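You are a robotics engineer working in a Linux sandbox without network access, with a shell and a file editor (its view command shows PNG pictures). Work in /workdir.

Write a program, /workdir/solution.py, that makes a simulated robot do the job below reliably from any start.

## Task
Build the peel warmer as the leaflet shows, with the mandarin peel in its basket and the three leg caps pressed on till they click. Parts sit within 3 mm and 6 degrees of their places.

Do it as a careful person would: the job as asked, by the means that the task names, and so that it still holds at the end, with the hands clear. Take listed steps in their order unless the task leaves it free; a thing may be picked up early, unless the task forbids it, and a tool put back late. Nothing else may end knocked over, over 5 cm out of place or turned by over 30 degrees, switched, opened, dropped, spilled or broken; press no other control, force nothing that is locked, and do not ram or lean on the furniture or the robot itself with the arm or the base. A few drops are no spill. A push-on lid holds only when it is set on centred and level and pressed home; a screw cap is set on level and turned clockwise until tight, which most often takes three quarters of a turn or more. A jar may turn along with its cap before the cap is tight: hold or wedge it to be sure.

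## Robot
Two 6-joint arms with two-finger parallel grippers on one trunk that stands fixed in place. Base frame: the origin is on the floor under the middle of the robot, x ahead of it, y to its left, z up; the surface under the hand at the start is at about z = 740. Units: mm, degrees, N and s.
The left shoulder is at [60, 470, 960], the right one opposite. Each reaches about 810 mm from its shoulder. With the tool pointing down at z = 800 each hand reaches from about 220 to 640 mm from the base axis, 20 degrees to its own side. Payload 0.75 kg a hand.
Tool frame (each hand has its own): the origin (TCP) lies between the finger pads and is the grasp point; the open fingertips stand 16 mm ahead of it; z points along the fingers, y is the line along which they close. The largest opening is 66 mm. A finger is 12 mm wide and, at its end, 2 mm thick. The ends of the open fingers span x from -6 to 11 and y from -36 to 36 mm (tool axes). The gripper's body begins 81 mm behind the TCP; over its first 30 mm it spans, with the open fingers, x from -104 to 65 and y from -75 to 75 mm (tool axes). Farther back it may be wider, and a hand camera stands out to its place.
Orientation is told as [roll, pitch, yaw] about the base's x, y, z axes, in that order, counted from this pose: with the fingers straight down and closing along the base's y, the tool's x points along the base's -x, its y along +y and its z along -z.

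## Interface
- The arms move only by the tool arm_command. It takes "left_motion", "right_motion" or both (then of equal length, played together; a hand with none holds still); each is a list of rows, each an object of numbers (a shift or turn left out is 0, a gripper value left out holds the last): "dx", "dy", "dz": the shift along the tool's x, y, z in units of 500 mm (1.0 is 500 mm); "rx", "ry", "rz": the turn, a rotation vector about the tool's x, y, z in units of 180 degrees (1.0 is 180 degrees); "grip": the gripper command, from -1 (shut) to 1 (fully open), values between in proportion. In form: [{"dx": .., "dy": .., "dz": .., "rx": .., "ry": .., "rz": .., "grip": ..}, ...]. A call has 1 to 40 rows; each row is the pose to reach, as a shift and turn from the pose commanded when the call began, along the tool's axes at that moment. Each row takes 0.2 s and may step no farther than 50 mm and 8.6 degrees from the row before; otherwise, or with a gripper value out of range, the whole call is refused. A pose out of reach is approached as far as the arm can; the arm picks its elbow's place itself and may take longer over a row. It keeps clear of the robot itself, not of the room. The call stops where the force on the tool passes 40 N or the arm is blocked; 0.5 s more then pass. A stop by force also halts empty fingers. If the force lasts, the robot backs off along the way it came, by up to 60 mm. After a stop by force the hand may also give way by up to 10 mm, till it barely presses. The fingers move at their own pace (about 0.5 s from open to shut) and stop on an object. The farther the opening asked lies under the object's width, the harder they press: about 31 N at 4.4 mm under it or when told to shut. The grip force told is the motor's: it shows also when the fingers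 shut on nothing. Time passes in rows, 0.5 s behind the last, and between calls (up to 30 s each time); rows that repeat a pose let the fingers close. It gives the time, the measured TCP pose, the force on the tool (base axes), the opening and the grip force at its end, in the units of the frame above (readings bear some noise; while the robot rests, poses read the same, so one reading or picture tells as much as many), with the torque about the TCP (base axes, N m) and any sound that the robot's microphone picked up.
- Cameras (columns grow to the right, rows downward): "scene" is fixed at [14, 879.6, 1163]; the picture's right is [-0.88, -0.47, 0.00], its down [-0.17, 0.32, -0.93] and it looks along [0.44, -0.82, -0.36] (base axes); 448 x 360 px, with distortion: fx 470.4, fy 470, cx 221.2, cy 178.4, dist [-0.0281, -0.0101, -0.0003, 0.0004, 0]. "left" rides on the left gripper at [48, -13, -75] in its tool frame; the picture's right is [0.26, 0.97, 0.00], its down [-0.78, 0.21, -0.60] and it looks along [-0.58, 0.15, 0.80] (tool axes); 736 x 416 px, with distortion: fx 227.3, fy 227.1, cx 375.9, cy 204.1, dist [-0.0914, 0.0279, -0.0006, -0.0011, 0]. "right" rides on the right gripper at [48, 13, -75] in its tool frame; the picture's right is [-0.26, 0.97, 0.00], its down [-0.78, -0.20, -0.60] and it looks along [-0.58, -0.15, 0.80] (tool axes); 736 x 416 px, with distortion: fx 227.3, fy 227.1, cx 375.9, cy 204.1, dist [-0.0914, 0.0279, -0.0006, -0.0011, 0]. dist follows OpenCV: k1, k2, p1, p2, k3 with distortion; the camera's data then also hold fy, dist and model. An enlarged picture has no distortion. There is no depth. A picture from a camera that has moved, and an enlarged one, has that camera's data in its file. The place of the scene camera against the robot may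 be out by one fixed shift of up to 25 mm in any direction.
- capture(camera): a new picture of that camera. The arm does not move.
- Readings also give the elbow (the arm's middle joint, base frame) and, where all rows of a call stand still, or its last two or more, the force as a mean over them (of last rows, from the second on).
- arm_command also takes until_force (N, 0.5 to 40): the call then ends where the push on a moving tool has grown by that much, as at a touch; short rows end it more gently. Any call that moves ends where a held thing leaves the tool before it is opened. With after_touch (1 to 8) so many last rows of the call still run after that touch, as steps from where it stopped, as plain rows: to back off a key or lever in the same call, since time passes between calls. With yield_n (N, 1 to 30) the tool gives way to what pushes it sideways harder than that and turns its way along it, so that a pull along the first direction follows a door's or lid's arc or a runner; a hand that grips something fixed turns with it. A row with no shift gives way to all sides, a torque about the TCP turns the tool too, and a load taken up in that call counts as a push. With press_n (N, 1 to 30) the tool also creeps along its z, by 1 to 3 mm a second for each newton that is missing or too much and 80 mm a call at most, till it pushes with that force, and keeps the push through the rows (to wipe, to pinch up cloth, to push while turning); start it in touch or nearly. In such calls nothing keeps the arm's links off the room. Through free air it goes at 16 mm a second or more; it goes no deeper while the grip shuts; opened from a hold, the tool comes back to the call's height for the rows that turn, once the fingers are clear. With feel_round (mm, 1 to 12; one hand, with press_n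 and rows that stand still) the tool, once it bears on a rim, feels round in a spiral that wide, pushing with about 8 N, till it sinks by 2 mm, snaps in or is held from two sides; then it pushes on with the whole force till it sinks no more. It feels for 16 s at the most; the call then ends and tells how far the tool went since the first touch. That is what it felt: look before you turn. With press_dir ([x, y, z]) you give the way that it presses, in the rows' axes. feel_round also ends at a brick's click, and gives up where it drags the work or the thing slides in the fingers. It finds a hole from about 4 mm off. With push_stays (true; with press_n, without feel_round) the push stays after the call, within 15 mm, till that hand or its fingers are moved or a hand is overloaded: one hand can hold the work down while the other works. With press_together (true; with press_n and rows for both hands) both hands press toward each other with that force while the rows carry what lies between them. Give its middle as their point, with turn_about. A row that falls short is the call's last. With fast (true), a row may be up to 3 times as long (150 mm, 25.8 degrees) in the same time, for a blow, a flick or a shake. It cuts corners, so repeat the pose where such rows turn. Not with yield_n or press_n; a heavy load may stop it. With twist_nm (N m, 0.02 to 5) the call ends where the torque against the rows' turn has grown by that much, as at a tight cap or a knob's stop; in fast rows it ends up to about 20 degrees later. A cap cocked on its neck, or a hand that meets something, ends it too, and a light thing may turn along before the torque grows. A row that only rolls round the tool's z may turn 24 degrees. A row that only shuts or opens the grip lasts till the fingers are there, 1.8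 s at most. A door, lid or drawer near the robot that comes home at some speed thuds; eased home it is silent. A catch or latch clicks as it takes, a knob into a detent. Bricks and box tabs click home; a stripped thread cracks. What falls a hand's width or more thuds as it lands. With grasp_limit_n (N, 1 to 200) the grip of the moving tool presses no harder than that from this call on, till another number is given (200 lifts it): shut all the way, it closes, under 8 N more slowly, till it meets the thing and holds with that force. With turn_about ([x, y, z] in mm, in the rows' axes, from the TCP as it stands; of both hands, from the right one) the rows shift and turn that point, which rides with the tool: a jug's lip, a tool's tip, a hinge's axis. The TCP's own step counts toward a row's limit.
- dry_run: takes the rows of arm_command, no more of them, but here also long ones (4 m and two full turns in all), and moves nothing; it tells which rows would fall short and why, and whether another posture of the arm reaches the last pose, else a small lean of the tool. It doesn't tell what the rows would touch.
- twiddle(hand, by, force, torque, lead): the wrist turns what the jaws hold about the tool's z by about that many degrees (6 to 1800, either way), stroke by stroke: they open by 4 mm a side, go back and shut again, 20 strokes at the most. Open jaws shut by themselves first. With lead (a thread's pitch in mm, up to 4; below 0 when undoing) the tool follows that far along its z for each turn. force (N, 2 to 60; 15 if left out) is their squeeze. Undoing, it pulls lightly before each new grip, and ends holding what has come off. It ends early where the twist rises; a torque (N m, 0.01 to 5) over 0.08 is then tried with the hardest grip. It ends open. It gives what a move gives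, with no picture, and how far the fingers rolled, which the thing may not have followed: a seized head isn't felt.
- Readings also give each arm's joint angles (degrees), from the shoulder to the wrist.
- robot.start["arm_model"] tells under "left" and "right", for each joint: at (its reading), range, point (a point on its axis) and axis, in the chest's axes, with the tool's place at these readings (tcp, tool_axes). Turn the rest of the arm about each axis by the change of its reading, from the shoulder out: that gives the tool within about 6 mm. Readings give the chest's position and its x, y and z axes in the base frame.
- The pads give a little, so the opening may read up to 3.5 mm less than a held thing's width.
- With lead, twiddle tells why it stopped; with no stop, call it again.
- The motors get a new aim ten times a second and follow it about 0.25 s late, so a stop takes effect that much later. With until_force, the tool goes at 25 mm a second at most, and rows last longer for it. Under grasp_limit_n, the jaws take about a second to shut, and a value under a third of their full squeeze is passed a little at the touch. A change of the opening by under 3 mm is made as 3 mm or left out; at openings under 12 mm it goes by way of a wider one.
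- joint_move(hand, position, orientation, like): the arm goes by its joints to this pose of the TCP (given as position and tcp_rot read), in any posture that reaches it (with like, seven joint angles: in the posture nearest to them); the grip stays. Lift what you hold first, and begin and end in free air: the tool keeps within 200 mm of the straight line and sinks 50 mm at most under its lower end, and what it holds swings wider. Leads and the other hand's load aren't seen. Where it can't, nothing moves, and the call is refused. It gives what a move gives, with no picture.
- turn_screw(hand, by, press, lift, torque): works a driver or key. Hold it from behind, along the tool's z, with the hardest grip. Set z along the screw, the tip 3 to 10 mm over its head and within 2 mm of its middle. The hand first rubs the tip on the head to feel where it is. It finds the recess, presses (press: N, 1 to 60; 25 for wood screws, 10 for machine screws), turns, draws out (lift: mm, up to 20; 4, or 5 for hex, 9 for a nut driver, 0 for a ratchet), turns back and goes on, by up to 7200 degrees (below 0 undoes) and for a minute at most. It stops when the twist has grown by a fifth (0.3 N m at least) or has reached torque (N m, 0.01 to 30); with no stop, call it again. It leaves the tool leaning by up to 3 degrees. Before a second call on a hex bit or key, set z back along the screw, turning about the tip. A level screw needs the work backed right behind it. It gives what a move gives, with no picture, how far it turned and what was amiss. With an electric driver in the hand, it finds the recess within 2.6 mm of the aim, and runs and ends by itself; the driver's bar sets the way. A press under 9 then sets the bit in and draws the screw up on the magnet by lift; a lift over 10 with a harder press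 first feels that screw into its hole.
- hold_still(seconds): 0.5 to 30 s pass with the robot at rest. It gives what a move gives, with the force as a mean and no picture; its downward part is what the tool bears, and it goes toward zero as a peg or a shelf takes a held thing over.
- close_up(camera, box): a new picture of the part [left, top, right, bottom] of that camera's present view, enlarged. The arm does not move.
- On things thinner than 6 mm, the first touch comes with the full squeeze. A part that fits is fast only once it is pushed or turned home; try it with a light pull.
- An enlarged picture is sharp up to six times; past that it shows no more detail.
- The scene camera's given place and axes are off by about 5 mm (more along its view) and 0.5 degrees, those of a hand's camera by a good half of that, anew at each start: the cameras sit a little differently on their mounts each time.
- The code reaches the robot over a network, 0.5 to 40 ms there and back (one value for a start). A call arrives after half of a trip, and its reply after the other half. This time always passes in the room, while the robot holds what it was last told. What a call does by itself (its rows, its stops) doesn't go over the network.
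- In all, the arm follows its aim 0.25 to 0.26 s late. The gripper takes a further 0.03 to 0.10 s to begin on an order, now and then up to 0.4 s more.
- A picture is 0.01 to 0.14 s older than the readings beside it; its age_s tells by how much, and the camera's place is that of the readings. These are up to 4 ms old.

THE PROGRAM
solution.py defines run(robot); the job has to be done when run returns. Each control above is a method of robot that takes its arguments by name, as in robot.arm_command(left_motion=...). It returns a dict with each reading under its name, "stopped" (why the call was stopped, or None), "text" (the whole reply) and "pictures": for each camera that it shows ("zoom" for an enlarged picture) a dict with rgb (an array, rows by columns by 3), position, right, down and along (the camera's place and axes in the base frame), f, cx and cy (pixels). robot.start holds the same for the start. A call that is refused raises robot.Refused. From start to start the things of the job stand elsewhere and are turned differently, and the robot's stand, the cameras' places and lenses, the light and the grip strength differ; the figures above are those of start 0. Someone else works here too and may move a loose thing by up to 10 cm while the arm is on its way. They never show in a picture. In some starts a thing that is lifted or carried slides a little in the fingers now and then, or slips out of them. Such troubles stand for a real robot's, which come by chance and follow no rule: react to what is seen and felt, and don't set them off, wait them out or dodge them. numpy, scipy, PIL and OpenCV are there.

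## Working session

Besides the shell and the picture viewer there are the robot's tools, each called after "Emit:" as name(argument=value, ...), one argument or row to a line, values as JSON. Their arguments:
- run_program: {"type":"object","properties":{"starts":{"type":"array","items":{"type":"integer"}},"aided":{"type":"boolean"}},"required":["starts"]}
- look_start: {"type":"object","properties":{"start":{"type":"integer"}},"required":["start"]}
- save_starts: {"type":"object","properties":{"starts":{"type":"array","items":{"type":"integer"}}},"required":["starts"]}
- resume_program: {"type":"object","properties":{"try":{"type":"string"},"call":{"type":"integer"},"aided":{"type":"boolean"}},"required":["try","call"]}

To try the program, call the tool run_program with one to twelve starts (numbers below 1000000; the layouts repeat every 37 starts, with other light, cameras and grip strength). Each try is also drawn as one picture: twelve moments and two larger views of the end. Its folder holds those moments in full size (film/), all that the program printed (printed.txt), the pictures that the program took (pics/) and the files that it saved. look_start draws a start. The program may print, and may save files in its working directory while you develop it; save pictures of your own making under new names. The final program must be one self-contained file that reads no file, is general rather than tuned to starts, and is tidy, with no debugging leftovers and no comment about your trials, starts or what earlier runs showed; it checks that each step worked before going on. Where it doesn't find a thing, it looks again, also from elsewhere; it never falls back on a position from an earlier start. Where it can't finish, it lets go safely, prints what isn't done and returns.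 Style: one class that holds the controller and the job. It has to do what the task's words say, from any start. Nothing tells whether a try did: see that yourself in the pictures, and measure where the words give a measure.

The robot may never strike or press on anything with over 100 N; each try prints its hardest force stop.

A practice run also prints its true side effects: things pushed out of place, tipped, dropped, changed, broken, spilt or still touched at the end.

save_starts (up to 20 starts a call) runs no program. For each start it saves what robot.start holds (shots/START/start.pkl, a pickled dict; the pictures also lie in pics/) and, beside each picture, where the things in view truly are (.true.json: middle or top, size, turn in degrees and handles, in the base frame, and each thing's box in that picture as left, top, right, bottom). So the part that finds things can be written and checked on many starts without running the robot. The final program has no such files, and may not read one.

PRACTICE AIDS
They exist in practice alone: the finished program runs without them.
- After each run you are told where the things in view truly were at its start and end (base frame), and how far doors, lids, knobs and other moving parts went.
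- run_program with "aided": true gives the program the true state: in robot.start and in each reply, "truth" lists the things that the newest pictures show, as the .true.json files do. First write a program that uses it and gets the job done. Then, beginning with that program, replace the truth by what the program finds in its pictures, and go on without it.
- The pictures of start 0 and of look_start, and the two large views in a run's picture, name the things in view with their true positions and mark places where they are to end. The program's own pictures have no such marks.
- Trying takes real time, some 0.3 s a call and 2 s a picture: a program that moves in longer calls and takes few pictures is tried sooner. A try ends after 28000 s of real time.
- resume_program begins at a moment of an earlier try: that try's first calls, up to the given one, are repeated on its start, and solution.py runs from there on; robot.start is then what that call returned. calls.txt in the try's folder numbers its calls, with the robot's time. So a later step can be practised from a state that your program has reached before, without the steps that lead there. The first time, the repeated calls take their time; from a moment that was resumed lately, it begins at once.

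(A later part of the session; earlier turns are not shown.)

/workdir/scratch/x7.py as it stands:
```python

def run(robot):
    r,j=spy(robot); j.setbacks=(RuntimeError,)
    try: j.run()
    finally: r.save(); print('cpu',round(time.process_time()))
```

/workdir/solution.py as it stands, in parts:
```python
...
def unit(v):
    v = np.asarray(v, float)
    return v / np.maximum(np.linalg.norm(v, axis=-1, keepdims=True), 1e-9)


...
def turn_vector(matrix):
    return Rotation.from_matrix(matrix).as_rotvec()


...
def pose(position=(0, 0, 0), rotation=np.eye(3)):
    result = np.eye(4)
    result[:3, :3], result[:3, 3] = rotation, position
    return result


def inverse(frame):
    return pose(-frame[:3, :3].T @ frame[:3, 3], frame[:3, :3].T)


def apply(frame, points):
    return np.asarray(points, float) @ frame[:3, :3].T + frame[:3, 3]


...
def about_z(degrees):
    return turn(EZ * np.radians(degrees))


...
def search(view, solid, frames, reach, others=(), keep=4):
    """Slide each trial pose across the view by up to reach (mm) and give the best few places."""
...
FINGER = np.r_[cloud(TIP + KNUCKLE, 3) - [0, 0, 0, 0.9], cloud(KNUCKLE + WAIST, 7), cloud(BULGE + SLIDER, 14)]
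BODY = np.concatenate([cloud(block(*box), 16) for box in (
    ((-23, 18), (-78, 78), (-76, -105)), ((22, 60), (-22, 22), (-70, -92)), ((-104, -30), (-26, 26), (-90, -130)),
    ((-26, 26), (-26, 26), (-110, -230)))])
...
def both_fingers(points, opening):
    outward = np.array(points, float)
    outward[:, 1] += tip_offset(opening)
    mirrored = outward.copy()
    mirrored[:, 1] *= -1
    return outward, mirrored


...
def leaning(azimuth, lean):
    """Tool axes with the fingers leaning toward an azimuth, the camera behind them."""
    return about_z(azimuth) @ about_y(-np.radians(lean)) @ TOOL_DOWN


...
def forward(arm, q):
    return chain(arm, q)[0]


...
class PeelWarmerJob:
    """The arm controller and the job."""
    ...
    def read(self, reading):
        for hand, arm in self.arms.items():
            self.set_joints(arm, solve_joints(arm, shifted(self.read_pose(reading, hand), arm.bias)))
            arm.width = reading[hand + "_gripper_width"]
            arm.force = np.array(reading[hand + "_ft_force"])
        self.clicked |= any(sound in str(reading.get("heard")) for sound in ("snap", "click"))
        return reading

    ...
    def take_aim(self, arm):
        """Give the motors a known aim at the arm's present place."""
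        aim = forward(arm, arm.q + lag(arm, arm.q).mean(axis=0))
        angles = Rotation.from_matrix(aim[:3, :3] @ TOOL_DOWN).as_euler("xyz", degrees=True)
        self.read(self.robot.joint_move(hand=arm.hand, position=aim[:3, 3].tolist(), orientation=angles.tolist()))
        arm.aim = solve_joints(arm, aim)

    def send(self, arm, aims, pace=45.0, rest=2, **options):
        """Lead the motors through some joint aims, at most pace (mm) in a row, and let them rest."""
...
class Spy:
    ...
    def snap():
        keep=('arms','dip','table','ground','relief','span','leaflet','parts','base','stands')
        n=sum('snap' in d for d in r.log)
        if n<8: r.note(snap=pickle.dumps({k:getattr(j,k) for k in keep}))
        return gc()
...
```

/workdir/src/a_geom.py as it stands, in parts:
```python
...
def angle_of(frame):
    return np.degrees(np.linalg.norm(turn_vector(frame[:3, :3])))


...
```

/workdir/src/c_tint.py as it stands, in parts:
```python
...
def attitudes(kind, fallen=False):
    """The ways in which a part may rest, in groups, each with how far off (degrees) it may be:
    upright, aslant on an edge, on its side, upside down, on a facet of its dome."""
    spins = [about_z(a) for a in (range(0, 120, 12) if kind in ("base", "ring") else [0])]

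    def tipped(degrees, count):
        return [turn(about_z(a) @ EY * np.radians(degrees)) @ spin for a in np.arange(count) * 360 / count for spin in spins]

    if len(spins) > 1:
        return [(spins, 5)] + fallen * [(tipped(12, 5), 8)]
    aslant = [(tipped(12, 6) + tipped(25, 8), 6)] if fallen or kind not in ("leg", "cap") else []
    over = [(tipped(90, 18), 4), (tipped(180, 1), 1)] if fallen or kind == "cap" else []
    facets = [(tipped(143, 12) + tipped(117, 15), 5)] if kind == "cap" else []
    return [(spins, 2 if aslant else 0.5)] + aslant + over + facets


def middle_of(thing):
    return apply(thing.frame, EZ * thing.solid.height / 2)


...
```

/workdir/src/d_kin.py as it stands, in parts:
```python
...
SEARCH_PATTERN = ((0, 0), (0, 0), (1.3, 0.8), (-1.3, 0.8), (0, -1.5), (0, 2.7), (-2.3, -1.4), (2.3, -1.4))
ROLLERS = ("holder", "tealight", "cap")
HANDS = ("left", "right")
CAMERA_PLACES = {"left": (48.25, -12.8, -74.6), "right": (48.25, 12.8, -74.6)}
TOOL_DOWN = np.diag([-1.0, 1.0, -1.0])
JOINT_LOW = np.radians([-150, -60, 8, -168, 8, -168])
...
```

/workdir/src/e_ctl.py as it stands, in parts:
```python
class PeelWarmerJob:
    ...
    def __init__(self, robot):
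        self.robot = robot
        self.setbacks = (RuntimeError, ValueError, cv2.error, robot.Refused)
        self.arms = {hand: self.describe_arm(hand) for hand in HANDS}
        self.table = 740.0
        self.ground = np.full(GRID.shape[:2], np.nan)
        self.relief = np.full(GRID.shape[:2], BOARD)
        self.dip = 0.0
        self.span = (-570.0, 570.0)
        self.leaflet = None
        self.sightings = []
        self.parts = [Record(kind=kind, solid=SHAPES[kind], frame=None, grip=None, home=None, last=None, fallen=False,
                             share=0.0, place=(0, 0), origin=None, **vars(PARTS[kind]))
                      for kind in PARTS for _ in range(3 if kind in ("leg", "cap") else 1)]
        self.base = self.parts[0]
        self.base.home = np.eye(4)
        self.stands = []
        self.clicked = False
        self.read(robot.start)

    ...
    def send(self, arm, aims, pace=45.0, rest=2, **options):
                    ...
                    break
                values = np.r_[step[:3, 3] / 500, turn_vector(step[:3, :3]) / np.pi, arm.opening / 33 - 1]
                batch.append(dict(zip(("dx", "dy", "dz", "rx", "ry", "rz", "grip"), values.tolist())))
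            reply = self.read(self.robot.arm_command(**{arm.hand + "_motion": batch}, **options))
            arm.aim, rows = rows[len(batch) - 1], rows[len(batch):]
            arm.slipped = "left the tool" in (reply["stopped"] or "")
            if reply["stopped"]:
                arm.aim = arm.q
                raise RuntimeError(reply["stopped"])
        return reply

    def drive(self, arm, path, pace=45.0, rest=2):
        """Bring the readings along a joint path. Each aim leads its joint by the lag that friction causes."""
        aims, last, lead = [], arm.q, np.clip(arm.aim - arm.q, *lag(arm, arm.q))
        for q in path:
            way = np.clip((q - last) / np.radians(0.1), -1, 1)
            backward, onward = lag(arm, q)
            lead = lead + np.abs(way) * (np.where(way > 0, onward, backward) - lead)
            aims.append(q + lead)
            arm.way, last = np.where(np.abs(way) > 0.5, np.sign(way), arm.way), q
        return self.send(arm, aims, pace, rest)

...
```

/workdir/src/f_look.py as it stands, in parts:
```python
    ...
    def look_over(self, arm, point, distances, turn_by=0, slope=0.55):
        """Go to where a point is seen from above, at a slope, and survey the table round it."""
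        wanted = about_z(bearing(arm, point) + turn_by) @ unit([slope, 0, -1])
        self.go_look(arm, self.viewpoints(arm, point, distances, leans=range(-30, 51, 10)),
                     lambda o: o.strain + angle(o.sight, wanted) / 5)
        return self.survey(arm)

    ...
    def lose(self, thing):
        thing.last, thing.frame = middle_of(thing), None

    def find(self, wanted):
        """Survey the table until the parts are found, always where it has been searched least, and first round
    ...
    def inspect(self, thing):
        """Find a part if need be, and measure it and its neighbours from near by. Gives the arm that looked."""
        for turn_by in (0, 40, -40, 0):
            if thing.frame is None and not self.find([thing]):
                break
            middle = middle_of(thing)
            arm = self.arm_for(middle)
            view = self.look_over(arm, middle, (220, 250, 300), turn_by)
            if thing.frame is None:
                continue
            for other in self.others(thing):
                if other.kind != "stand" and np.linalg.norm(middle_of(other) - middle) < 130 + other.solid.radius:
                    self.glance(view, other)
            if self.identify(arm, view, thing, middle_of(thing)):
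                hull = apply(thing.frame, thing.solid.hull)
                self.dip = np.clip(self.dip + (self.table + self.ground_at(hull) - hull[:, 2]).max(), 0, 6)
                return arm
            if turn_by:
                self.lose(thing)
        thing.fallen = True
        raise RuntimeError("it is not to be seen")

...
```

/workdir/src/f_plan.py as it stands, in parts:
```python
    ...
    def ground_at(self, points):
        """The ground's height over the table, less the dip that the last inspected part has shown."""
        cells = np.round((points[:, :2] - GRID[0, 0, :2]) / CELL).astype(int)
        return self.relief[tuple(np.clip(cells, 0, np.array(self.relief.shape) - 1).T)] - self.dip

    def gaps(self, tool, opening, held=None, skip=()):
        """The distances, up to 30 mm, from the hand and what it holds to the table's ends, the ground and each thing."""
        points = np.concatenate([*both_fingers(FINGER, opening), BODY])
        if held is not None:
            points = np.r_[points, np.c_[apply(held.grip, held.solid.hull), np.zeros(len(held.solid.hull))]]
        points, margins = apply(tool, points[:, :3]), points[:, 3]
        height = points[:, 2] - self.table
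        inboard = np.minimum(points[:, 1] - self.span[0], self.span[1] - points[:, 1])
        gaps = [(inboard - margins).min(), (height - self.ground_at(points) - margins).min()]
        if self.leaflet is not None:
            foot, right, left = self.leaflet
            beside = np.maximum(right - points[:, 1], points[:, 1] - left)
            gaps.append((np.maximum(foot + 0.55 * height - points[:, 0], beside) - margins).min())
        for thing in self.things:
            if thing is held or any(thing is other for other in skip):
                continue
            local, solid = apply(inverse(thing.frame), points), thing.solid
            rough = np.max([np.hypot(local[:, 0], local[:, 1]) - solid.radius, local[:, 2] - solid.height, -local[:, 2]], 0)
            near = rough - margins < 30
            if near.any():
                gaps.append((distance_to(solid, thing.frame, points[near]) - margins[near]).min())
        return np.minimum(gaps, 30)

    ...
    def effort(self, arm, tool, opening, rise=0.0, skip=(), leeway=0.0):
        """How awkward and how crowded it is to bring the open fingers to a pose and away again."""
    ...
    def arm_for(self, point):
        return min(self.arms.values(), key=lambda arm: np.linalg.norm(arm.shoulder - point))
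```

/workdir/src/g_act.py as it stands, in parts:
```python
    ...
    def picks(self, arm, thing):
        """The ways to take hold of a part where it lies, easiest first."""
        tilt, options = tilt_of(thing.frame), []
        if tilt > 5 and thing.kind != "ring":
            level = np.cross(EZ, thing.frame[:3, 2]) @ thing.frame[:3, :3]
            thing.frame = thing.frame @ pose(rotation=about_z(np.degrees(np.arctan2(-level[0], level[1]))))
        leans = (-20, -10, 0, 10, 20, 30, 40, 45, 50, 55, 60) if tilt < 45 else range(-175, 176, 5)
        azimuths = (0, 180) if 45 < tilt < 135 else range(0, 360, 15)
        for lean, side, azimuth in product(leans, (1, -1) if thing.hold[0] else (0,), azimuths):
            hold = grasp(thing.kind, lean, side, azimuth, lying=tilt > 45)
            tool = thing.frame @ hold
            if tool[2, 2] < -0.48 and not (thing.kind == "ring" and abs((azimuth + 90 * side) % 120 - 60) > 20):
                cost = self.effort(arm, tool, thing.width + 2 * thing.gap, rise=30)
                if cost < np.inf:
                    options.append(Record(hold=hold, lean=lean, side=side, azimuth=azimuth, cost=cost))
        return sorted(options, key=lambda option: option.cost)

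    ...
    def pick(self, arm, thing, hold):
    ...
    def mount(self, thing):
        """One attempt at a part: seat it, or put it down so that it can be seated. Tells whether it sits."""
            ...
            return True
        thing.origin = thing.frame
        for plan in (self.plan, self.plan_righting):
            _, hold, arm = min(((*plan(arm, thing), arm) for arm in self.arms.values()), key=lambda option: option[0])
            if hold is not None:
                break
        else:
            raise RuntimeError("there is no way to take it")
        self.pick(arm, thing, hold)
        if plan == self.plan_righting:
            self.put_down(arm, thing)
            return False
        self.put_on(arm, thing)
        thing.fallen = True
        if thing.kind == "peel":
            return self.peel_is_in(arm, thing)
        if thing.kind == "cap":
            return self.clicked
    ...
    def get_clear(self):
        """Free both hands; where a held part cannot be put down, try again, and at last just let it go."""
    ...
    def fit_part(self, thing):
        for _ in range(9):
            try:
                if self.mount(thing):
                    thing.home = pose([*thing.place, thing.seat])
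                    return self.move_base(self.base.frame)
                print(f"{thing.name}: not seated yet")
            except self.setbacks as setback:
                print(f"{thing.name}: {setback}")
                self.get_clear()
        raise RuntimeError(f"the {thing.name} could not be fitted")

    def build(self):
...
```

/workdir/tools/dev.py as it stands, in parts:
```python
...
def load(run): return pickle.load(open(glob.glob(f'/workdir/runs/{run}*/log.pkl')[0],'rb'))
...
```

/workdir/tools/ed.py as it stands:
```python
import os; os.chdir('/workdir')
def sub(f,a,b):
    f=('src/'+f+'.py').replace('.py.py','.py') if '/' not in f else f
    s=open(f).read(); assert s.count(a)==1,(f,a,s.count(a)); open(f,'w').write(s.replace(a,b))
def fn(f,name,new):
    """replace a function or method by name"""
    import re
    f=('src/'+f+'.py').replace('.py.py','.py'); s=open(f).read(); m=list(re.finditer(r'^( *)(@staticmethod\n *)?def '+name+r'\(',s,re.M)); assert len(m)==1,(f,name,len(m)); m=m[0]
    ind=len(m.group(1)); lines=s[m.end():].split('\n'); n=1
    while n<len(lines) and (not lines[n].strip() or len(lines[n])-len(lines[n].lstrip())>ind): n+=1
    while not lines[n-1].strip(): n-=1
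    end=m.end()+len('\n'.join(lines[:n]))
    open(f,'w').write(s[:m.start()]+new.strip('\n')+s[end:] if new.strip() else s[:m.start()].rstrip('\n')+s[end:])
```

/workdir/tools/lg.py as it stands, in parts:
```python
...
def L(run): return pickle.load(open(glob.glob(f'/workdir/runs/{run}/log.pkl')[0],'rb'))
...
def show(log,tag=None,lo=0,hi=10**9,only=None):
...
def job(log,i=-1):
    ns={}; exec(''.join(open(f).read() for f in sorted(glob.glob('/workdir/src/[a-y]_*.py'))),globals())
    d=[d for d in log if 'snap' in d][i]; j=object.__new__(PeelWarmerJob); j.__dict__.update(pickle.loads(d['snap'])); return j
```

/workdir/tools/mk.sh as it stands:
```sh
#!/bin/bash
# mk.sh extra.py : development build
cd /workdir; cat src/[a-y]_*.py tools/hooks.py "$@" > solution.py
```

View /workdir/scratch/o.png

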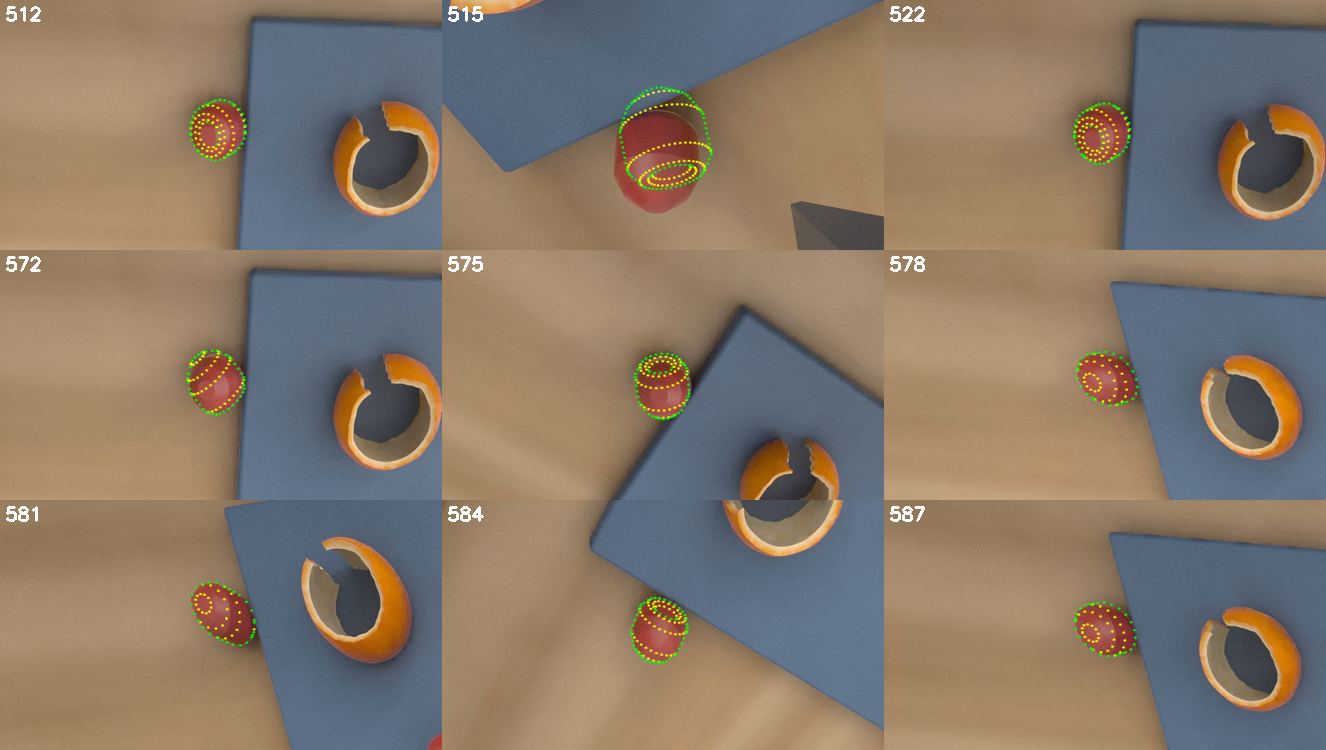

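```bash
cd /workdir; sed -n '520,528p' runs/028_start7/calls.txt | cut -c1-200; cat > scratch/x8.py <<'E'

def run(robot):
    j=PeelWarmerJob(robot); a=j.arms['right']
    print({k:(v['at'],v['range']) if 0 else 0 for k,v in {}.items()}, robot.start['arm_model']['right']['range'])
    j.take_aim(a)
    print(np.degrees(a.q).round())
    goal=np.radians([76.9,42.6,98.1,-57,60,-44.9])
    r=j.send(a,[goal]); print(r['text'][:1500])
    def dry(q):
        step=inverse(forward(a,a.aim))@forward(a,q)
        v=np.r_[step[:3,3]/500,turn_vector(step[:3,:3])/np.pi]
        return robot.dry_run(right_motion=[dict(zip(("dx","dy","dz","rx","ry","rz"),v.tolist()))])['text']
    print(dry(np.radians([73.4,46.4,97.8,-60.9,56.3,-42.9])))
E
cat src/[a-y]_*.py scratch/x8.py > solution.py
```

```text
520 584.6 s capture
521 584.8 s close_up
522 587.4 s arm_command
523 590.8 s arm_command
524 590.8 s close_up
525 592.2 s arm_command
526 592.2 s close_up
527 593.1 s arm_command
528 593.8 s arm_command
```

Emit:
resume_program(
  try="028_start7",
  call=522,
)

```text
start 7: the program crashed; ended at 587 s after 0 calls; force stops 0; side effects: none; picture: runs/029_start7/film.png
truly, at the start (base frame, mm): peel warmer base middle [448.0, 71.0, 755.0], turned 3.0 degrees; tealight holder middle [355.0, 208.0, 754.0], turned -123.0 degrees; tealight middle [303.0, 282.0, 756.0], turned -57.0 degrees; glass chimney middle [280.0, 418.0, 772.0], turned -29.0 degrees; brass leg middle [415.0, 215.0, 807.0], turned -90.0 degrees; brass leg middle [480.0, 215.0, 807.0], turned -90.0 degrees; brass leg middle [545.0, 215.0, 807.0], turned -90.0 degrees; pot ring middle [489.0, 375.0, 759.0], turned -90.0 degrees; copper pot middle [517.0, -97.0, 776.0], turned -91.0 degrees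; steeping basket middle [518.0, -305.0, 772.0], turned -65.0 degrees; mandarin peel middle [368.0, -255.0, 758.0], turned 8.0 degrees; copper lid middle [413.0, -168.0, 764.0], turned -91.0 degrees; leg cap middle [329.0, -387.0, 749.0], turned -177.0 degrees; leg cap middle [389.0, -334.0, 757.0], turned 29.0 degrees; leg cap middle [276.0, -66.0, 749.0], turned -106.0 degrees; peel warmer parts board middle [441.0, -188.0, 744.0], turned -91.0 degrees
truly, at the end (base frame, mm): peel warmer base middle [448.0, 71.0, 755.0], turned 3.0 degrees; tealight holder middle [448.0, 71.0, 758.0], turned -174.0 degrees; tealight middle [448.0, 72.0, 767.0], turned 120.0 degrees; glass chimney middle [449.0, 71.0, 778.0], turned 104.0 degrees; brass leg middle [503.0, 42.0, 812.0], turned -132.0 degrees; brass leg middle [396.0, 37.0, 812.0], turned -116.0 degrees; brass leg middle [445.0, 133.0, 812.0], turned -103.0 degrees; pot ring middle [456.0, 67.0, 856.0], turned -118.0 degrees; copper pot middle [519.0, -96.0, 776.0], turned -91.0 degrees; steeping basket middle [519.0, -304.0, 772.0], turned -66.0 degrees; mandarin peel middle [369.0, -254.0, 758.0], turned 8.0 degrees; copper lid middle [415.0, -167.0, 764.0], turned -91.0 degrees; leg cap middle [329.0, -387.0, 749.0], turned -177.0 degrees; leg cap middle [389.0, -332.0, 757.0], turned 29.0 degrees; leg cap middle [331.0, -160.0, 757.0], turned -110.0 degrees; peel warmer parts board middle [442.0, -187.0, 744.0], turned -91.0 degrees
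Traceback (most recent call last):
  File "solution.py", line 1778, in run
    j=PeelWarmerJob(robot); a=j.arms['right']
  File "solution.py", line 808, in __init__
    self.arms = {hand: self.describe_arm(hand) for hand in HANDS}
                       ~~~~~~~~~~~~~~~~~^^^^^^
  File "solution.py", line 843, in describe_arm
    tool, camera = self.read_pose(start, hand), self.picture_pose(start["pictures"][hand])
                                                                  ~~~~~~~~~~~~~~~~~^^^^^^
KeyError: 'left'
```

```bash
cd /workdir; cat > tools/snap.py <<'E'
# snap.py run index out : embeds the i-th snapshot of a run for a resumed development try
import sys,base64,zlib
exec(open('/workdir/tools/lg.py').read())
d=[d for d in L(sys.argv[1]) if 'snap' in d][int(sys.argv[2])]
open(sys.argv[3],'w').write(f'''
import base64,zlib,pickle
def thaw(robot):
    j=object.__new__(PeelWarmerJob); j.robot=robot; j.clicked=False; j.setbacks=(RuntimeError,); j.sightings=[]
    j.__dict__.update(pickle.loads(zlib.decompress(base64.b64decode({base64.b64encode(zlib.compress(d['snap']))!r})))); j.read(robot.start); return j
''')
E
python3 tools/snap.py 028_start7 0 scratch/thaw.py; sed -i 's/j=PeelWarmerJob(robot);/j=thaw(robot);/; /print({k/d' scratch/x8.py; cat src/[a-y]_*.py scratch/thaw.py scratch/x8.py > solution.py; python3 -c "
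import pickle; s=pickle.load(open('shots/7/start.pkl','rb')); print(s['arm_model']['right']['range'])"
```

```text
[[-175.0, 175.0], [-104.0, 70.0], [0.0, 0.0], [2.0, 178.0], [-175.0, 175.0], [-105.0, 126.0], [-175.0, 175.0]]
```

Emit:
resume_program(
  try="028_start7",
  call=522,
)

```text
start 7: the program ran to its end; ended at 592 s after 3 calls; force stops 0; side effects: none; picture: runs/030_start7/film.png
truly, at the start (base frame, mm): peel warmer base middle [448.0, 71.0, 755.0], turned 3.0 degrees; tealight holder middle [355.0, 208.0, 754.0], turned -123.0 degrees; tealight middle [303.0, 282.0, 756.0], turned -57.0 degrees; glass chimney middle [280.0, 418.0, 772.0], turned -29.0 degrees; brass leg middle [415.0, 215.0, 807.0], turned -90.0 degrees; brass leg middle [480.0, 215.0, 807.0], turned -90.0 degrees; brass leg middle [545.0, 215.0, 807.0], turned -90.0 degrees; pot ring middle [489.0, 375.0, 759.0], turned -90.0 degrees; copper pot middle [517.0, -97.0, 776.0], turned -91.0 degrees; steeping basket middle [518.0, -305.0, 772.0], turned -65.0 degrees; mandarin peel middle [368.0, -255.0, 758.0], turned 8.0 degrees; copper lid middle [413.0, -168.0, 764.0], turned -91.0 degrees; leg cap middle [329.0, -387.0, 749.0], turned -177.0 degrees; leg cap middle [389.0, -334.0, 757.0], turned 29.0 degrees; leg cap middle [276.0, -66.0, 749.0], turned -106.0 degrees; peel warmer parts board middle [441.0, -188.0, 744.0], turned -91.0 degrees
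truly, at the end (base frame, mm): peel warmer base middle [448.0, 71.0, 755.0], turned 3.0 degrees; tealight holder middle [448.0, 71.0, 758.0], turned -174.0 degrees; tealight middle [448.0, 72.0, 767.0], turned 120.0 degrees; glass chimney middle [449.0, 71.0, 778.0], turned 104.0 degrees; brass leg middle [503.0, 42.0, 812.0], turned -132.0 degrees; brass leg middle [396.0, 37.0, 812.0], turned -116.0 degrees; brass leg middle [445.0, 133.0, 812.0], turned -103.0 degrees; pot ring middle [456.0, 67.0, 856.0], turned -118.0 degrees; copper pot middle [519.0, -96.0, 776.0], turned -91.0 degrees; steeping basket middle [519.0, -304.0, 772.0], turned -66.0 degrees; mandarin peel middle [369.0, -254.0, 758.0], turned 8.0 degrees; copper lid middle [415.0, -167.0, 764.0], turned -91.0 degrees; leg cap middle [331.0, -160.0, 757.0], turned -110.0 degrees; peel warmer parts board middle [442.0, -187.0, 744.0], turned -91.0 degrees; peel warmer parts board middle [435.0, 330.0, 753.0], turned -90.0 degrees
[ 49.  14. 112.  -3.  34.  -0.]
time: 591.5
left_position: [303.8, 476.6, 1036.5]
left_tcp_rot: [4.5, -1.3, 1.5]
left_ft_force: [0.6, 1.1, -0.2]
left_torque: [-0.01, -0.01, -0.04]
left_gripper_width: 18.2
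left_gripper_force: 0.0
left_joint angles: [2.2, -22.3, 0.0, 117.0, -4.6, 84.4, 4.1]
left_elbow: [1.1, 472.1, 1259.9]
right_position: [290.2, -151.4, 817.2]
right_tcp_rot: [-12.5, 34.3, 135.8]
right_ft_force: [-0.6, -6.0, 2.5]
right_torque: [0.21, 0.13, 0.04]
right_gripper_width: 0.0
right_gripper_force: 25.6
right_joint angles: [71.6, 26.1, 0.0, 112.5, -46.1, 54.9, -36.2]
right_elbow: [119.0, -294.0, 1203.1]
right hand out of reach, approached as far as the arm can: row 14 (row 14: the arm would meet the robot's body; short by 7.0 mm and 8.0 degrees)
right joints allow a turn about the tool's z of: [210.0, 0.0]
chest position: [-0.0, -0.0, 959.9]
chest axes: [[1.0, 0.0, 0.0], [0.0, 1.0, 0.0], [0.0, 0.0, 1.0]]
right hand would fall short: row 1 (row 1: the arm would meet the robot's body; short by 35.0 mm and 0.0 degrees; no clear posture reaches the last pose from here; it does with the tool turned by [-9.0, 9.0, -8.0] degrees about the base axes)
```

View /workdir/runs/030_start7/film.png

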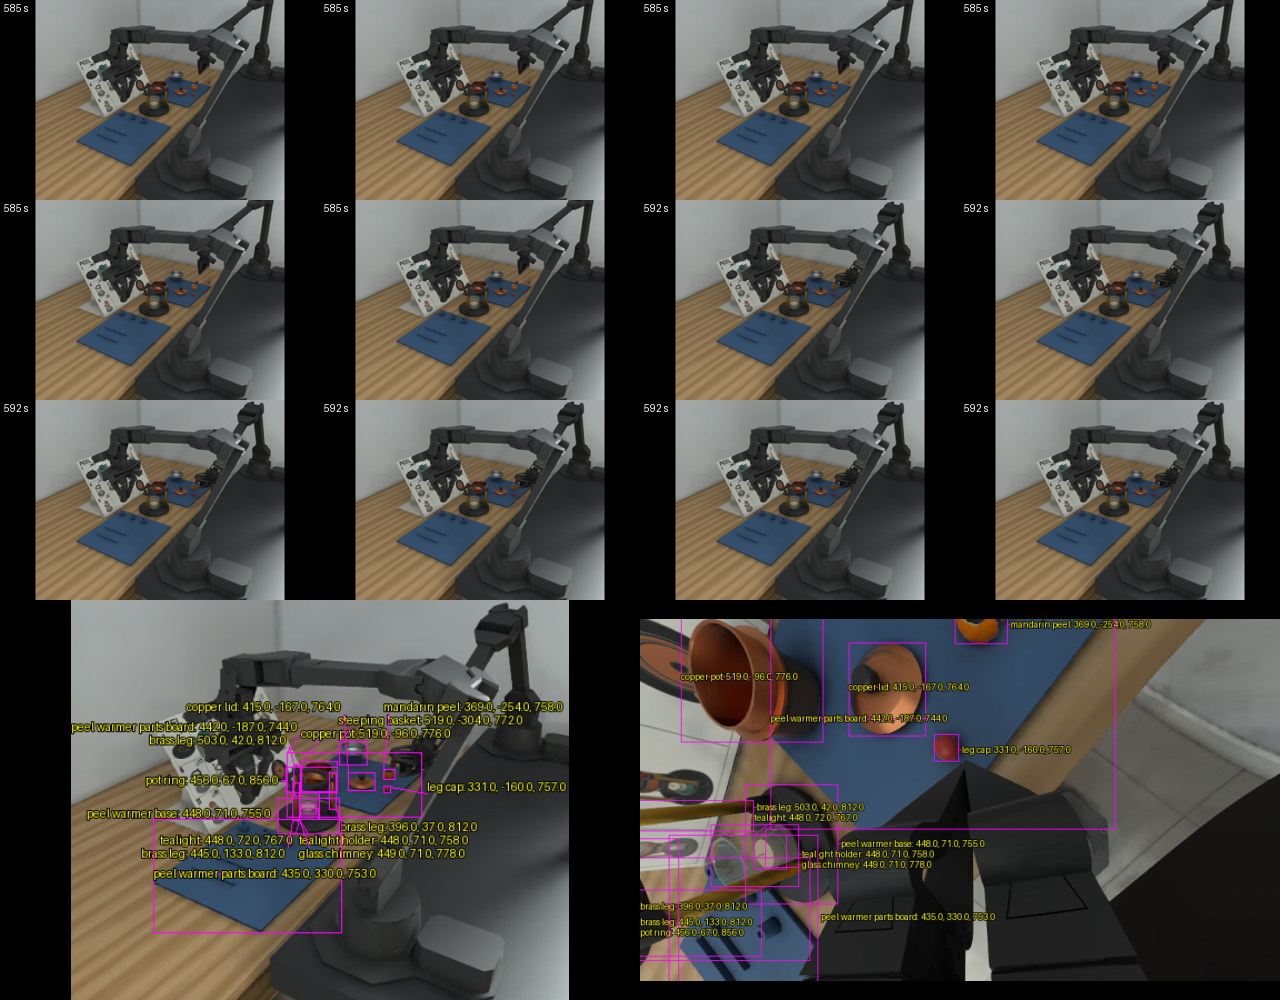

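```bash
cd /workdir; cat > scratch/x8.py <<'E'

def run(robot):
    import re
    j=thaw(robot); a=j.arms['right']; j.take_aim(a)
    def dry(*frames):
        rows=[]
        for f in frames:
            step=inverse(forward(a,a.aim))@f
            v=np.r_[step[:3,3]/500,turn_vector(step[:3,:3])/np.pi]; rows.append(dict(zip(("dx","dy","dz","rx","ry","rz"),v.tolist())))
        return robot.dry_run(right_motion=rows)['text']
    def probe(name,R,p0,p1):
        t=dry(pose([340,p0[1],950],R),pose(p0,R),pose(p1,R)); m=re.search(r'row 3: ([^;]*); short by ([\d.]+) mm and ([\d.]+)',t)
        if not m or 'row 1' in t or 'row 2' in t: return print(name,t[:160])
        p=np.array(p1)+unit(np.subtract(p0,p1))*float(m[2]); P=apply(pose(p,R),np.concatenate([*both_fingers(FINGER,0),BODY])[:,:3])
        low=P[P[:,2]<830]; near=P[P[:,0]<170]
        print(name,m[1][-12:],p.round(),m[3],'minx<830',low[:,0].min(initial=999).round(),'minz<170',near[:,2].min(initial=999).round())
    for y in (-100,-250):
        probe('down top',leaning(60,0),[150,y,920],[150,y,700])
        for z in (760,790,810):
            probe('side z%d'%z,leaning(60,0),[330,y,z],[100,y,z])
        probe('spun',leaning(20,35)@about_z(110),[400,y,760],[150,y,760])
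        probe('lean',leaning(20,50),[450,y,770],[150,y,770])
    probe('own',leaning(0,0),[330,-470,760],[100,-470,760])
    probe('own',leaning(0,0),[330,-600,760],[100,-600,760])
E
cat src/[a-y]_*.py scratch/thaw.py scratch/x8.py > solution.py
```

```text
(no output)
```

Emit:
resume_program(
  try="028_start7",
  call=522,
)

```text
start 7: the program ran to its end; ended at 588 s after 15 calls; force stops 0; side effects: none; picture: runs/031_start7/film.png
truly, at the start (base frame, mm): peel warmer base middle [448.0, 71.0, 755.0], turned 3.0 degrees; tealight holder middle [355.0, 208.0, 754.0], turned -123.0 degrees; tealight middle [303.0, 282.0, 756.0], turned -57.0 degrees; glass chimney middle [280.0, 418.0, 772.0], turned -29.0 degrees; brass leg middle [415.0, 215.0, 807.0], turned -90.0 degrees; brass leg middle [480.0, 215.0, 807.0], turned -90.0 degrees; brass leg middle [545.0, 215.0, 807.0], turned -90.0 degrees; pot ring middle [489.0, 375.0, 759.0], turned -90.0 degrees; copper pot middle [517.0, -97.0, 776.0], turned -91.0 degrees; steeping basket middle [518.0, -305.0, 772.0], turned -65.0 degrees; mandarin peel middle [368.0, -255.0, 758.0], turned 8.0 degrees; copper lid middle [413.0, -168.0, 764.0], turned -91.0 degrees; leg cap middle [329.0, -387.0, 749.0], turned -177.0 degrees; leg cap middle [389.0, -334.0, 757.0], turned 29.0 degrees; leg cap middle [276.0, -66.0, 749.0], turned -106.0 degrees; peel warmer parts board middle [441.0, -188.0, 744.0], turned -91.0 degrees
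truly, at the end (base frame, mm): peel warmer base middle [448.0, 71.0, 755.0], turned 3.0 degrees; tealight holder middle [448.0, 71.0, 758.0], turned -174.0 degrees; tealight middle [448.0, 72.0, 767.0], turned 120.0 degrees; glass chimney middle [449.0, 71.0, 778.0], turned 104.0 degrees; brass leg middle [503.0, 42.0, 812.0], turned -132.0 degrees; brass leg middle [396.0, 37.0, 812.0], turned -116.0 degrees; brass leg middle [445.0, 133.0, 812.0], turned -103.0 degrees; pot ring middle [456.0, 67.0, 856.0], turned -118.0 degrees; copper pot middle [519.0, -96.0, 776.0], turned -91.0 degrees; steeping basket middle [519.0, -304.0, 772.0], turned -66.0 degrees; mandarin peel middle [369.0, -254.0, 758.0], turned 8.0 degrees; copper lid middle [415.0, -167.0, 764.0], turned -91.0 degrees; leg cap middle [329.0, -387.0, 749.0], turned -177.0 degrees; leg cap middle [389.0, -332.0, 757.0], turned 29.0 degrees; leg cap middle [331.0, -160.0, 757.0], turned -110.0 degrees; peel warmer parts board middle [442.0, -187.0, 744.0], turned -91.0 degrees
down top robot's body [ 150. -100.  854.] 0.0 minx<830 999.0 minz<170 838.0
side z760 robot's body [ 250. -100.  760.] 0.0 minx<830 213.0 minz<170 999.0
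side z790 robot's body [ 228. -100.  790.] 0.0 minx<830 200.0 minz<170 866.0
side z810 robot's body [ 218. -100.  810.] 0.0 minx<830 198.0 minz<170 880.0
spun right hand would fall short: row 2, 3 (row 2: joint 6 at its end (1 is at the shoulder); short by 175.0 mm and 1.0 degrees; no clear posture reaches the last po
lean robot's body [ 305. -100.  770.] 0.0 minx<830 192.0 minz<170 850.0
down top robot's body [ 150. -250.  854.] 0.0 minx<830 999.0 minz<170 838.0
side z760 robot's body [ 250. -250.  760.] 0.0 minx<830 213.0 minz<170 999.0
side z790 robot's body [ 228. -250.  790.] 0.0 minx<830 200.0 minz<170 866.0
side z810 robot's body [ 218. -250.  810.] 0.0 minx<830 198.0 minz<170 880.0
spun right hand would fall short: row 2, 3 (row 2: joint 6 at its end (1 is at the shoulder); short by 125.0 mm and 0.0 degrees; no clear posture reaches the last po
lean he shoulder) [ 338. -250.  770.] 1.0 minx<830 225.0 minz<170 879.0
own robot's body [ 236. -470.  760.] 0.0 minx<830 214.0 minz<170 999.0
own robot's body [ 238. -600.  760.] 0.0 minx<830 216.0 minz<170 999.0
```

```bash
cd /workdir; cat > scratch/s1.py <<'E'
exec(open('/workdir/tools/lg.py').read())
out=[]
for run in sorted(glob.glob('runs/028_*')):
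    log=L(run[5:]); j=job(log,0)
    C=np.concatenate([*both_fingers(FINGER,30),BODY])[:,:3]
    worst=[];errs=[]
    for i,d in enumerate(log):
        if 'aim' not in d: continue
        a=j.arms[d['h']]
        g=lambda T:(lambda P:np.maximum(P[:,0]-200,P[:,2]-835).min())(apply(T,C))
        e=np.degrees(np.abs(d['aim']-d['q'])).max(); rest=d['sendargs'][0][1] if len(d['sendargs'][0])>1 else d['sendargs'][1].get('rest',2)
        worst.append((round(g(forward(a,d['q']))),round(g(d['tool'])),i,round(e,1)))
        errs.append((round(e,1),i,d['stack'][-2:],rest))
    print(run[9:],sorted(worst)[:4]); print('     ',sorted([e for e in errs if e[3]>0],reverse=True)[:3])
E
python3 scratch/s1.py | sed 's/np.float64//g'
```

```text
Traceback (most recent call last):
  File "/workdir/scratch/s1.py", line 4, in <module>
    log=L(run[5:]); j=job(log,0)
                      ~~~^^^^^^^
  File "<string>", line 43, in job
IndexError: list index out of range
```

```bash
cd /workdir; sed -i "s/^    log=L(run\[5:\]); j=job(log,0)/    log=L(run[5:])/; s/^out=\[\]/j=job(L('028_start7'),0)/" scratch/s1.py; python3 scratch/s1.py | sed 's/np.float64//g'
```

```text
start0 [(8, 6, 147, (0.6)), (9, 7, 146, (0.7)), (9, 8, 143, (0.7)), (9, 10, 142, (0.5))]
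      [((2.8), 494, ['put_on', 'travel'], 3), ((2.7), 788, ['pick', 'slide'], 3), ((2.7), 492, ['pick', 'slide'], 3)]
start10 [(-8, -11, 848, (0.4)), (-5, -7, 850, (0.4)), (-3, -10, 852, (0.5)), (-3, -10, 853, (0.4))]
      [((2.8), 861, ['put_on', 'slide'], 3), ((2.8), 777, ['let_go', 'steer'], 1), ((2.8), 298, ['let_go', 'steer'], 1)]
start11 [(0, 0, 487, (0.9)), (18, 14, 489, (0.8)), (22, 24, 492, (1.0)), (24, 23, 493, (0.8))]
      [((3.1), 544, ['let_go', 'steer'], 1), ((2.9), 561, ['pick', 'slide'], 3), ((2.9), 313, ['let_go', 'steer'], 1)]
start12 [(4, 2, 449, (1.9)), (6, 5, 158, (0.3)), (6, 5, 159, (0.5)), (6, 5, 160, (1.0))]
      [((2.6), 810, ['let_go', 'steer'], 1), ((2.5), 183, ['let_go', 'steer'], 1), ((2.4), 760, ['let_go', 'steer'], 1)]
start13 [(35, 32, 880, (1.0)), (38, 34, 882, (0.2)), (39, 36, 884, (0.3)), (40, 40, 885, (0.4))]
      [((3.3), 259, ['let_go', 'steer'], 1), ((3.0), 508, ['let_go', 'slide'], 3), ((2.9), 289, ['put_on', 'travel'], 3)]
start14 [(16, 19, 168, (0.9)), (17, 19, 170, (1.0)), (17, 19, 171, (0.8)), (18, 20, 169, (1.0))]
      [((3.5), 661, ['press', 'steer'], 1), ((3.0), 660, ['press', 'steer'], 1), ((2.7), 869, ['settle', 'steer'], 1)]
start15 [(-3, -3, 504, (0.6)), (-3, -3, 511, (0.2)), (-2, -2, 507, (0.3)), (-2, -2, 512, (0.5))]
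      [((3.0), 262, ['let_go', 'slide'], 3), ((2.9), 861, ['put_on', 'slide'], 1), ((2.9), 375, ['let_go', 'slide'], 3)]
start23 [(56, 55, 170, (0.8)), (68, 60, 172, (0.4)), (69, 61, 174, (0.3)), (74, 65, 175, (0.4))]
      [((3.2), 396, ['put_on', 'travel'], 3), ((3.2), 394, ['pick', 'slide'], 3), ((3.0), 263, ['let_go', 'slide'], 3)]
start4 [(58, 38, 781, (0.7)), (58, 59, 105, (0.5)), (58, 59, 106, (0.6)), (62, 41, 783, (0.7))]
      [((3.2), 793, ['pick', 'slide'], 3), ((3.0), 362, ['pick', 'slide'], 3), ((2.9), 604, ['pick', 'slide'], 3)]
start6 [(-7, -8, 197, (1.7)), (-6, -8, 194, (1.3)), (-6, -8, 195, (1.6)), (-6, -8, 196, (1.8))]
      [((5.0), 922, ['peel_is_in'], 5), ((4.2), 921, ['let_go', 'slide'], 3), ((3.9), 923, ['peel_is_in', 'travel'], 3)]
start7 [(-17, -9, 577, (47.1)), (-17, -9, 578, (63.9)), (-17, -9, 579, (81.0)), (-17, -8, 527, (48.3))]
      [((153.2), 593, ['recover', 'slide'], 1), ((153.1), 668, ['pick', 'grip_at'], 5), ((153.0), 669, ['recover'], 3)]
start8 [(9, 6, 193, (0.3)), (10, 6, 195, (0.4)), (10, 6, 200, (0.5)), (10, 7, 197, (0.5))]
      [((2.5), 157, ['pick', 'slide'], 3), ((2.4), 778, ['pick', 'slide'], 3), ((2.4), 292, ['let_go', 'steer'], 1)]
```

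```bash
cd /workdir; cat > scratch/e1.py <<'E'
exec(open('/workdir/tools/ed.py').read())
sub('f_plan','''        """The distances, up to 30 mm, from the hand and what it holds to the table's ends, the ground and each thing."""''',
'''        """The distances, up to 30 mm, from the hand and what it holds to the robot's platform, the table's ends,
        the ground, the leaflet and each thing."""''')
sub('f_plan','''        gaps = [(inboard - margins).min(), (height - self.ground_at(points) - margins).min()]
''','''        off_platform = (points - self.arms["left"].shoulder - PLATFORM_EDGE)[:, ::2].max(axis=1)
        gaps = [(gap - margins).min() for gap in (off_platform, inboard, height - self.ground_at(points))]
''')
sub('d_kin','''TOOL_DOWN =''','''PLATFORM_EDGE = (140, 0, -125)
TOOL_DOWN =''')
sub('e_ctl','''                raise RuntimeError(reply["stopped"])
        return reply
''','''                raise RuntimeError(reply["stopped"])
        if rest and np.abs(arm.aim - arm.q).max() > np.radians(8):
            self.take_aim(arm)
            raise RuntimeError("the arm does not get there")
''')
sub('e_ctl','return self.send(arm, aims, pace, rest)','self.send(arm, aims, pace, rest)')
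sub('e_ctl','''share=0.0, place=(0, 0), origin=None, **vars''','''share=0.0, place=(0, 0), origin=None, attempts=0, tried=[], **vars''')
sub('c_tint','if fallen or kind not in ("leg", "cap") else []','if fallen or kind != "leg" else []')
sub('f_look','''        for turn_by in (0, 40, -40, 0):
            if thing.frame is None and not self.find([thing]):
                break
            middle = middle_of(thing)
            arm = self.arm_for(middle)
            view = self.look_over(arm, middle, (220, 250, 300), turn_by)
''','''        for look in range(4):
            if thing.frame is None and not self.find([thing]):
                break
            middle = middle_of(thing)
            arm = self.arm_for(middle)
            view = self.look_over(arm, middle, (220, 250, 300), *LOOKS[(thing.attempts + look) % len(LOOKS)])
''')
sub('f_look','''            if turn_by:
                self.lose(thing)''','''            if look in (1, 2):
                self.lose(thing)''')
sub('d_kin','''ROLLERS =''','''LOOKS = ((0, 0.55), (45, 0.7), (-45, 0.7), (0, 0.3), (0, 0.9), (80, 0.5), (-80, 0.5))
ROLLERS =''')
sub('g_act','''                cost = self.effort(arm, tool, thing.width + 2 * thing.gap, rise=30)
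''','''                cost = self.effort(arm, tool, thing.width + 2 * thing.gap, rise=30)
                cost += 2 * sum(angle_of(inverse(failed) @ tool) < 25 for failed in thing.tried) ** 2
''')
sub('g_act','''        """The ways to take hold of a part where it lies, easiest first."""''','''        """The ways to take hold of a part where it lies, easiest first. Those that were tried before come later."""''')
sub('g_act','''        self.pick(arm, thing, hold)
        if plan''','''        thing.tried.append(thing.frame @ hold)
        self.pick(arm, thing, hold)
        if plan''')
sub('g_act','''        for _ in range(9):
            try:
                if self.mount(thing):''','''        while thing.attempts < 12:
            try:
                if self.mount(thing):''')
sub('g_act','''                self.get_clear()
        raise RuntimeError(f"the {thing.name}''','''                self.get_clear()
            thing.attempts += 1
        raise RuntimeError(f"the {thing.name}''')
E
python3 scratch/e1.py; cat > scratch/s1.py <<'E'
exec(open('/workdir/tools/lg.py').read())
log=L('028_start6'); show(log,None,917,924)
for i in range(919,924): print(np.degrees(log[i]['aim']).round(),np.degrees(log[i]['q']).round())
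E
python3 scratch/s1.py; tools/mk.sh scratch/x7.py
```

```text
917 976 arm_c put_on/lower/steer miss[0.6 -0.4 -0.4] tz857.9 F[-10.4 13.3 -1.4]
918 977 arm_c put_on/let_go at[434.5 21.1 880.9] w35.4 F[-10.5 12.6 -1.7]
919 978 arm_c put_on/let_go at[434.7 19.8 880.7] w41.3 F[1.8 -2.4 1.7]
920 980 arm_c put_on/let_go/steer miss[-0.9 1.7 -3.9] tz885.6 F[-3.0 5.5 -1.0]
921 982 arm_c put_on/let_go/slide at[425.0 16.4 941.0] w41.3 F[5.5 -6.0 3.2]
922 984 arm_c peel_is_in at[424.8 16.4 942.1] w0.0 F[-9.1 12.0 -3.6]
923 985 arm_c peel_is_in/travel at[427.1 30.8 977.4] w0.0 F[12.4 -13.0 3.9]
924 0 close peel_is_in/track base True [432.8 22.4 739.4] ax[-0.5 -0.4] f0.62 n388
[-52.  61.  31.   5.  82. -18.] [-52.  62.  30.   5.  83. -18.]
[-52.  61.  31.   5.  83. -17.] [-52.  62.  30.   5.  84. -18.]
[-53.  61.  19.   5.  94. -17.] [-52.  64.  14.   5.  97. -17.]
[-53.  61.  19.   5.  94. -17.] [-52.  65.  14.   5.  98. -17.]
[-49.  49.  32.  -1.  87. -17.] [-49.  53.  29.  -1.  89. -18.]
```

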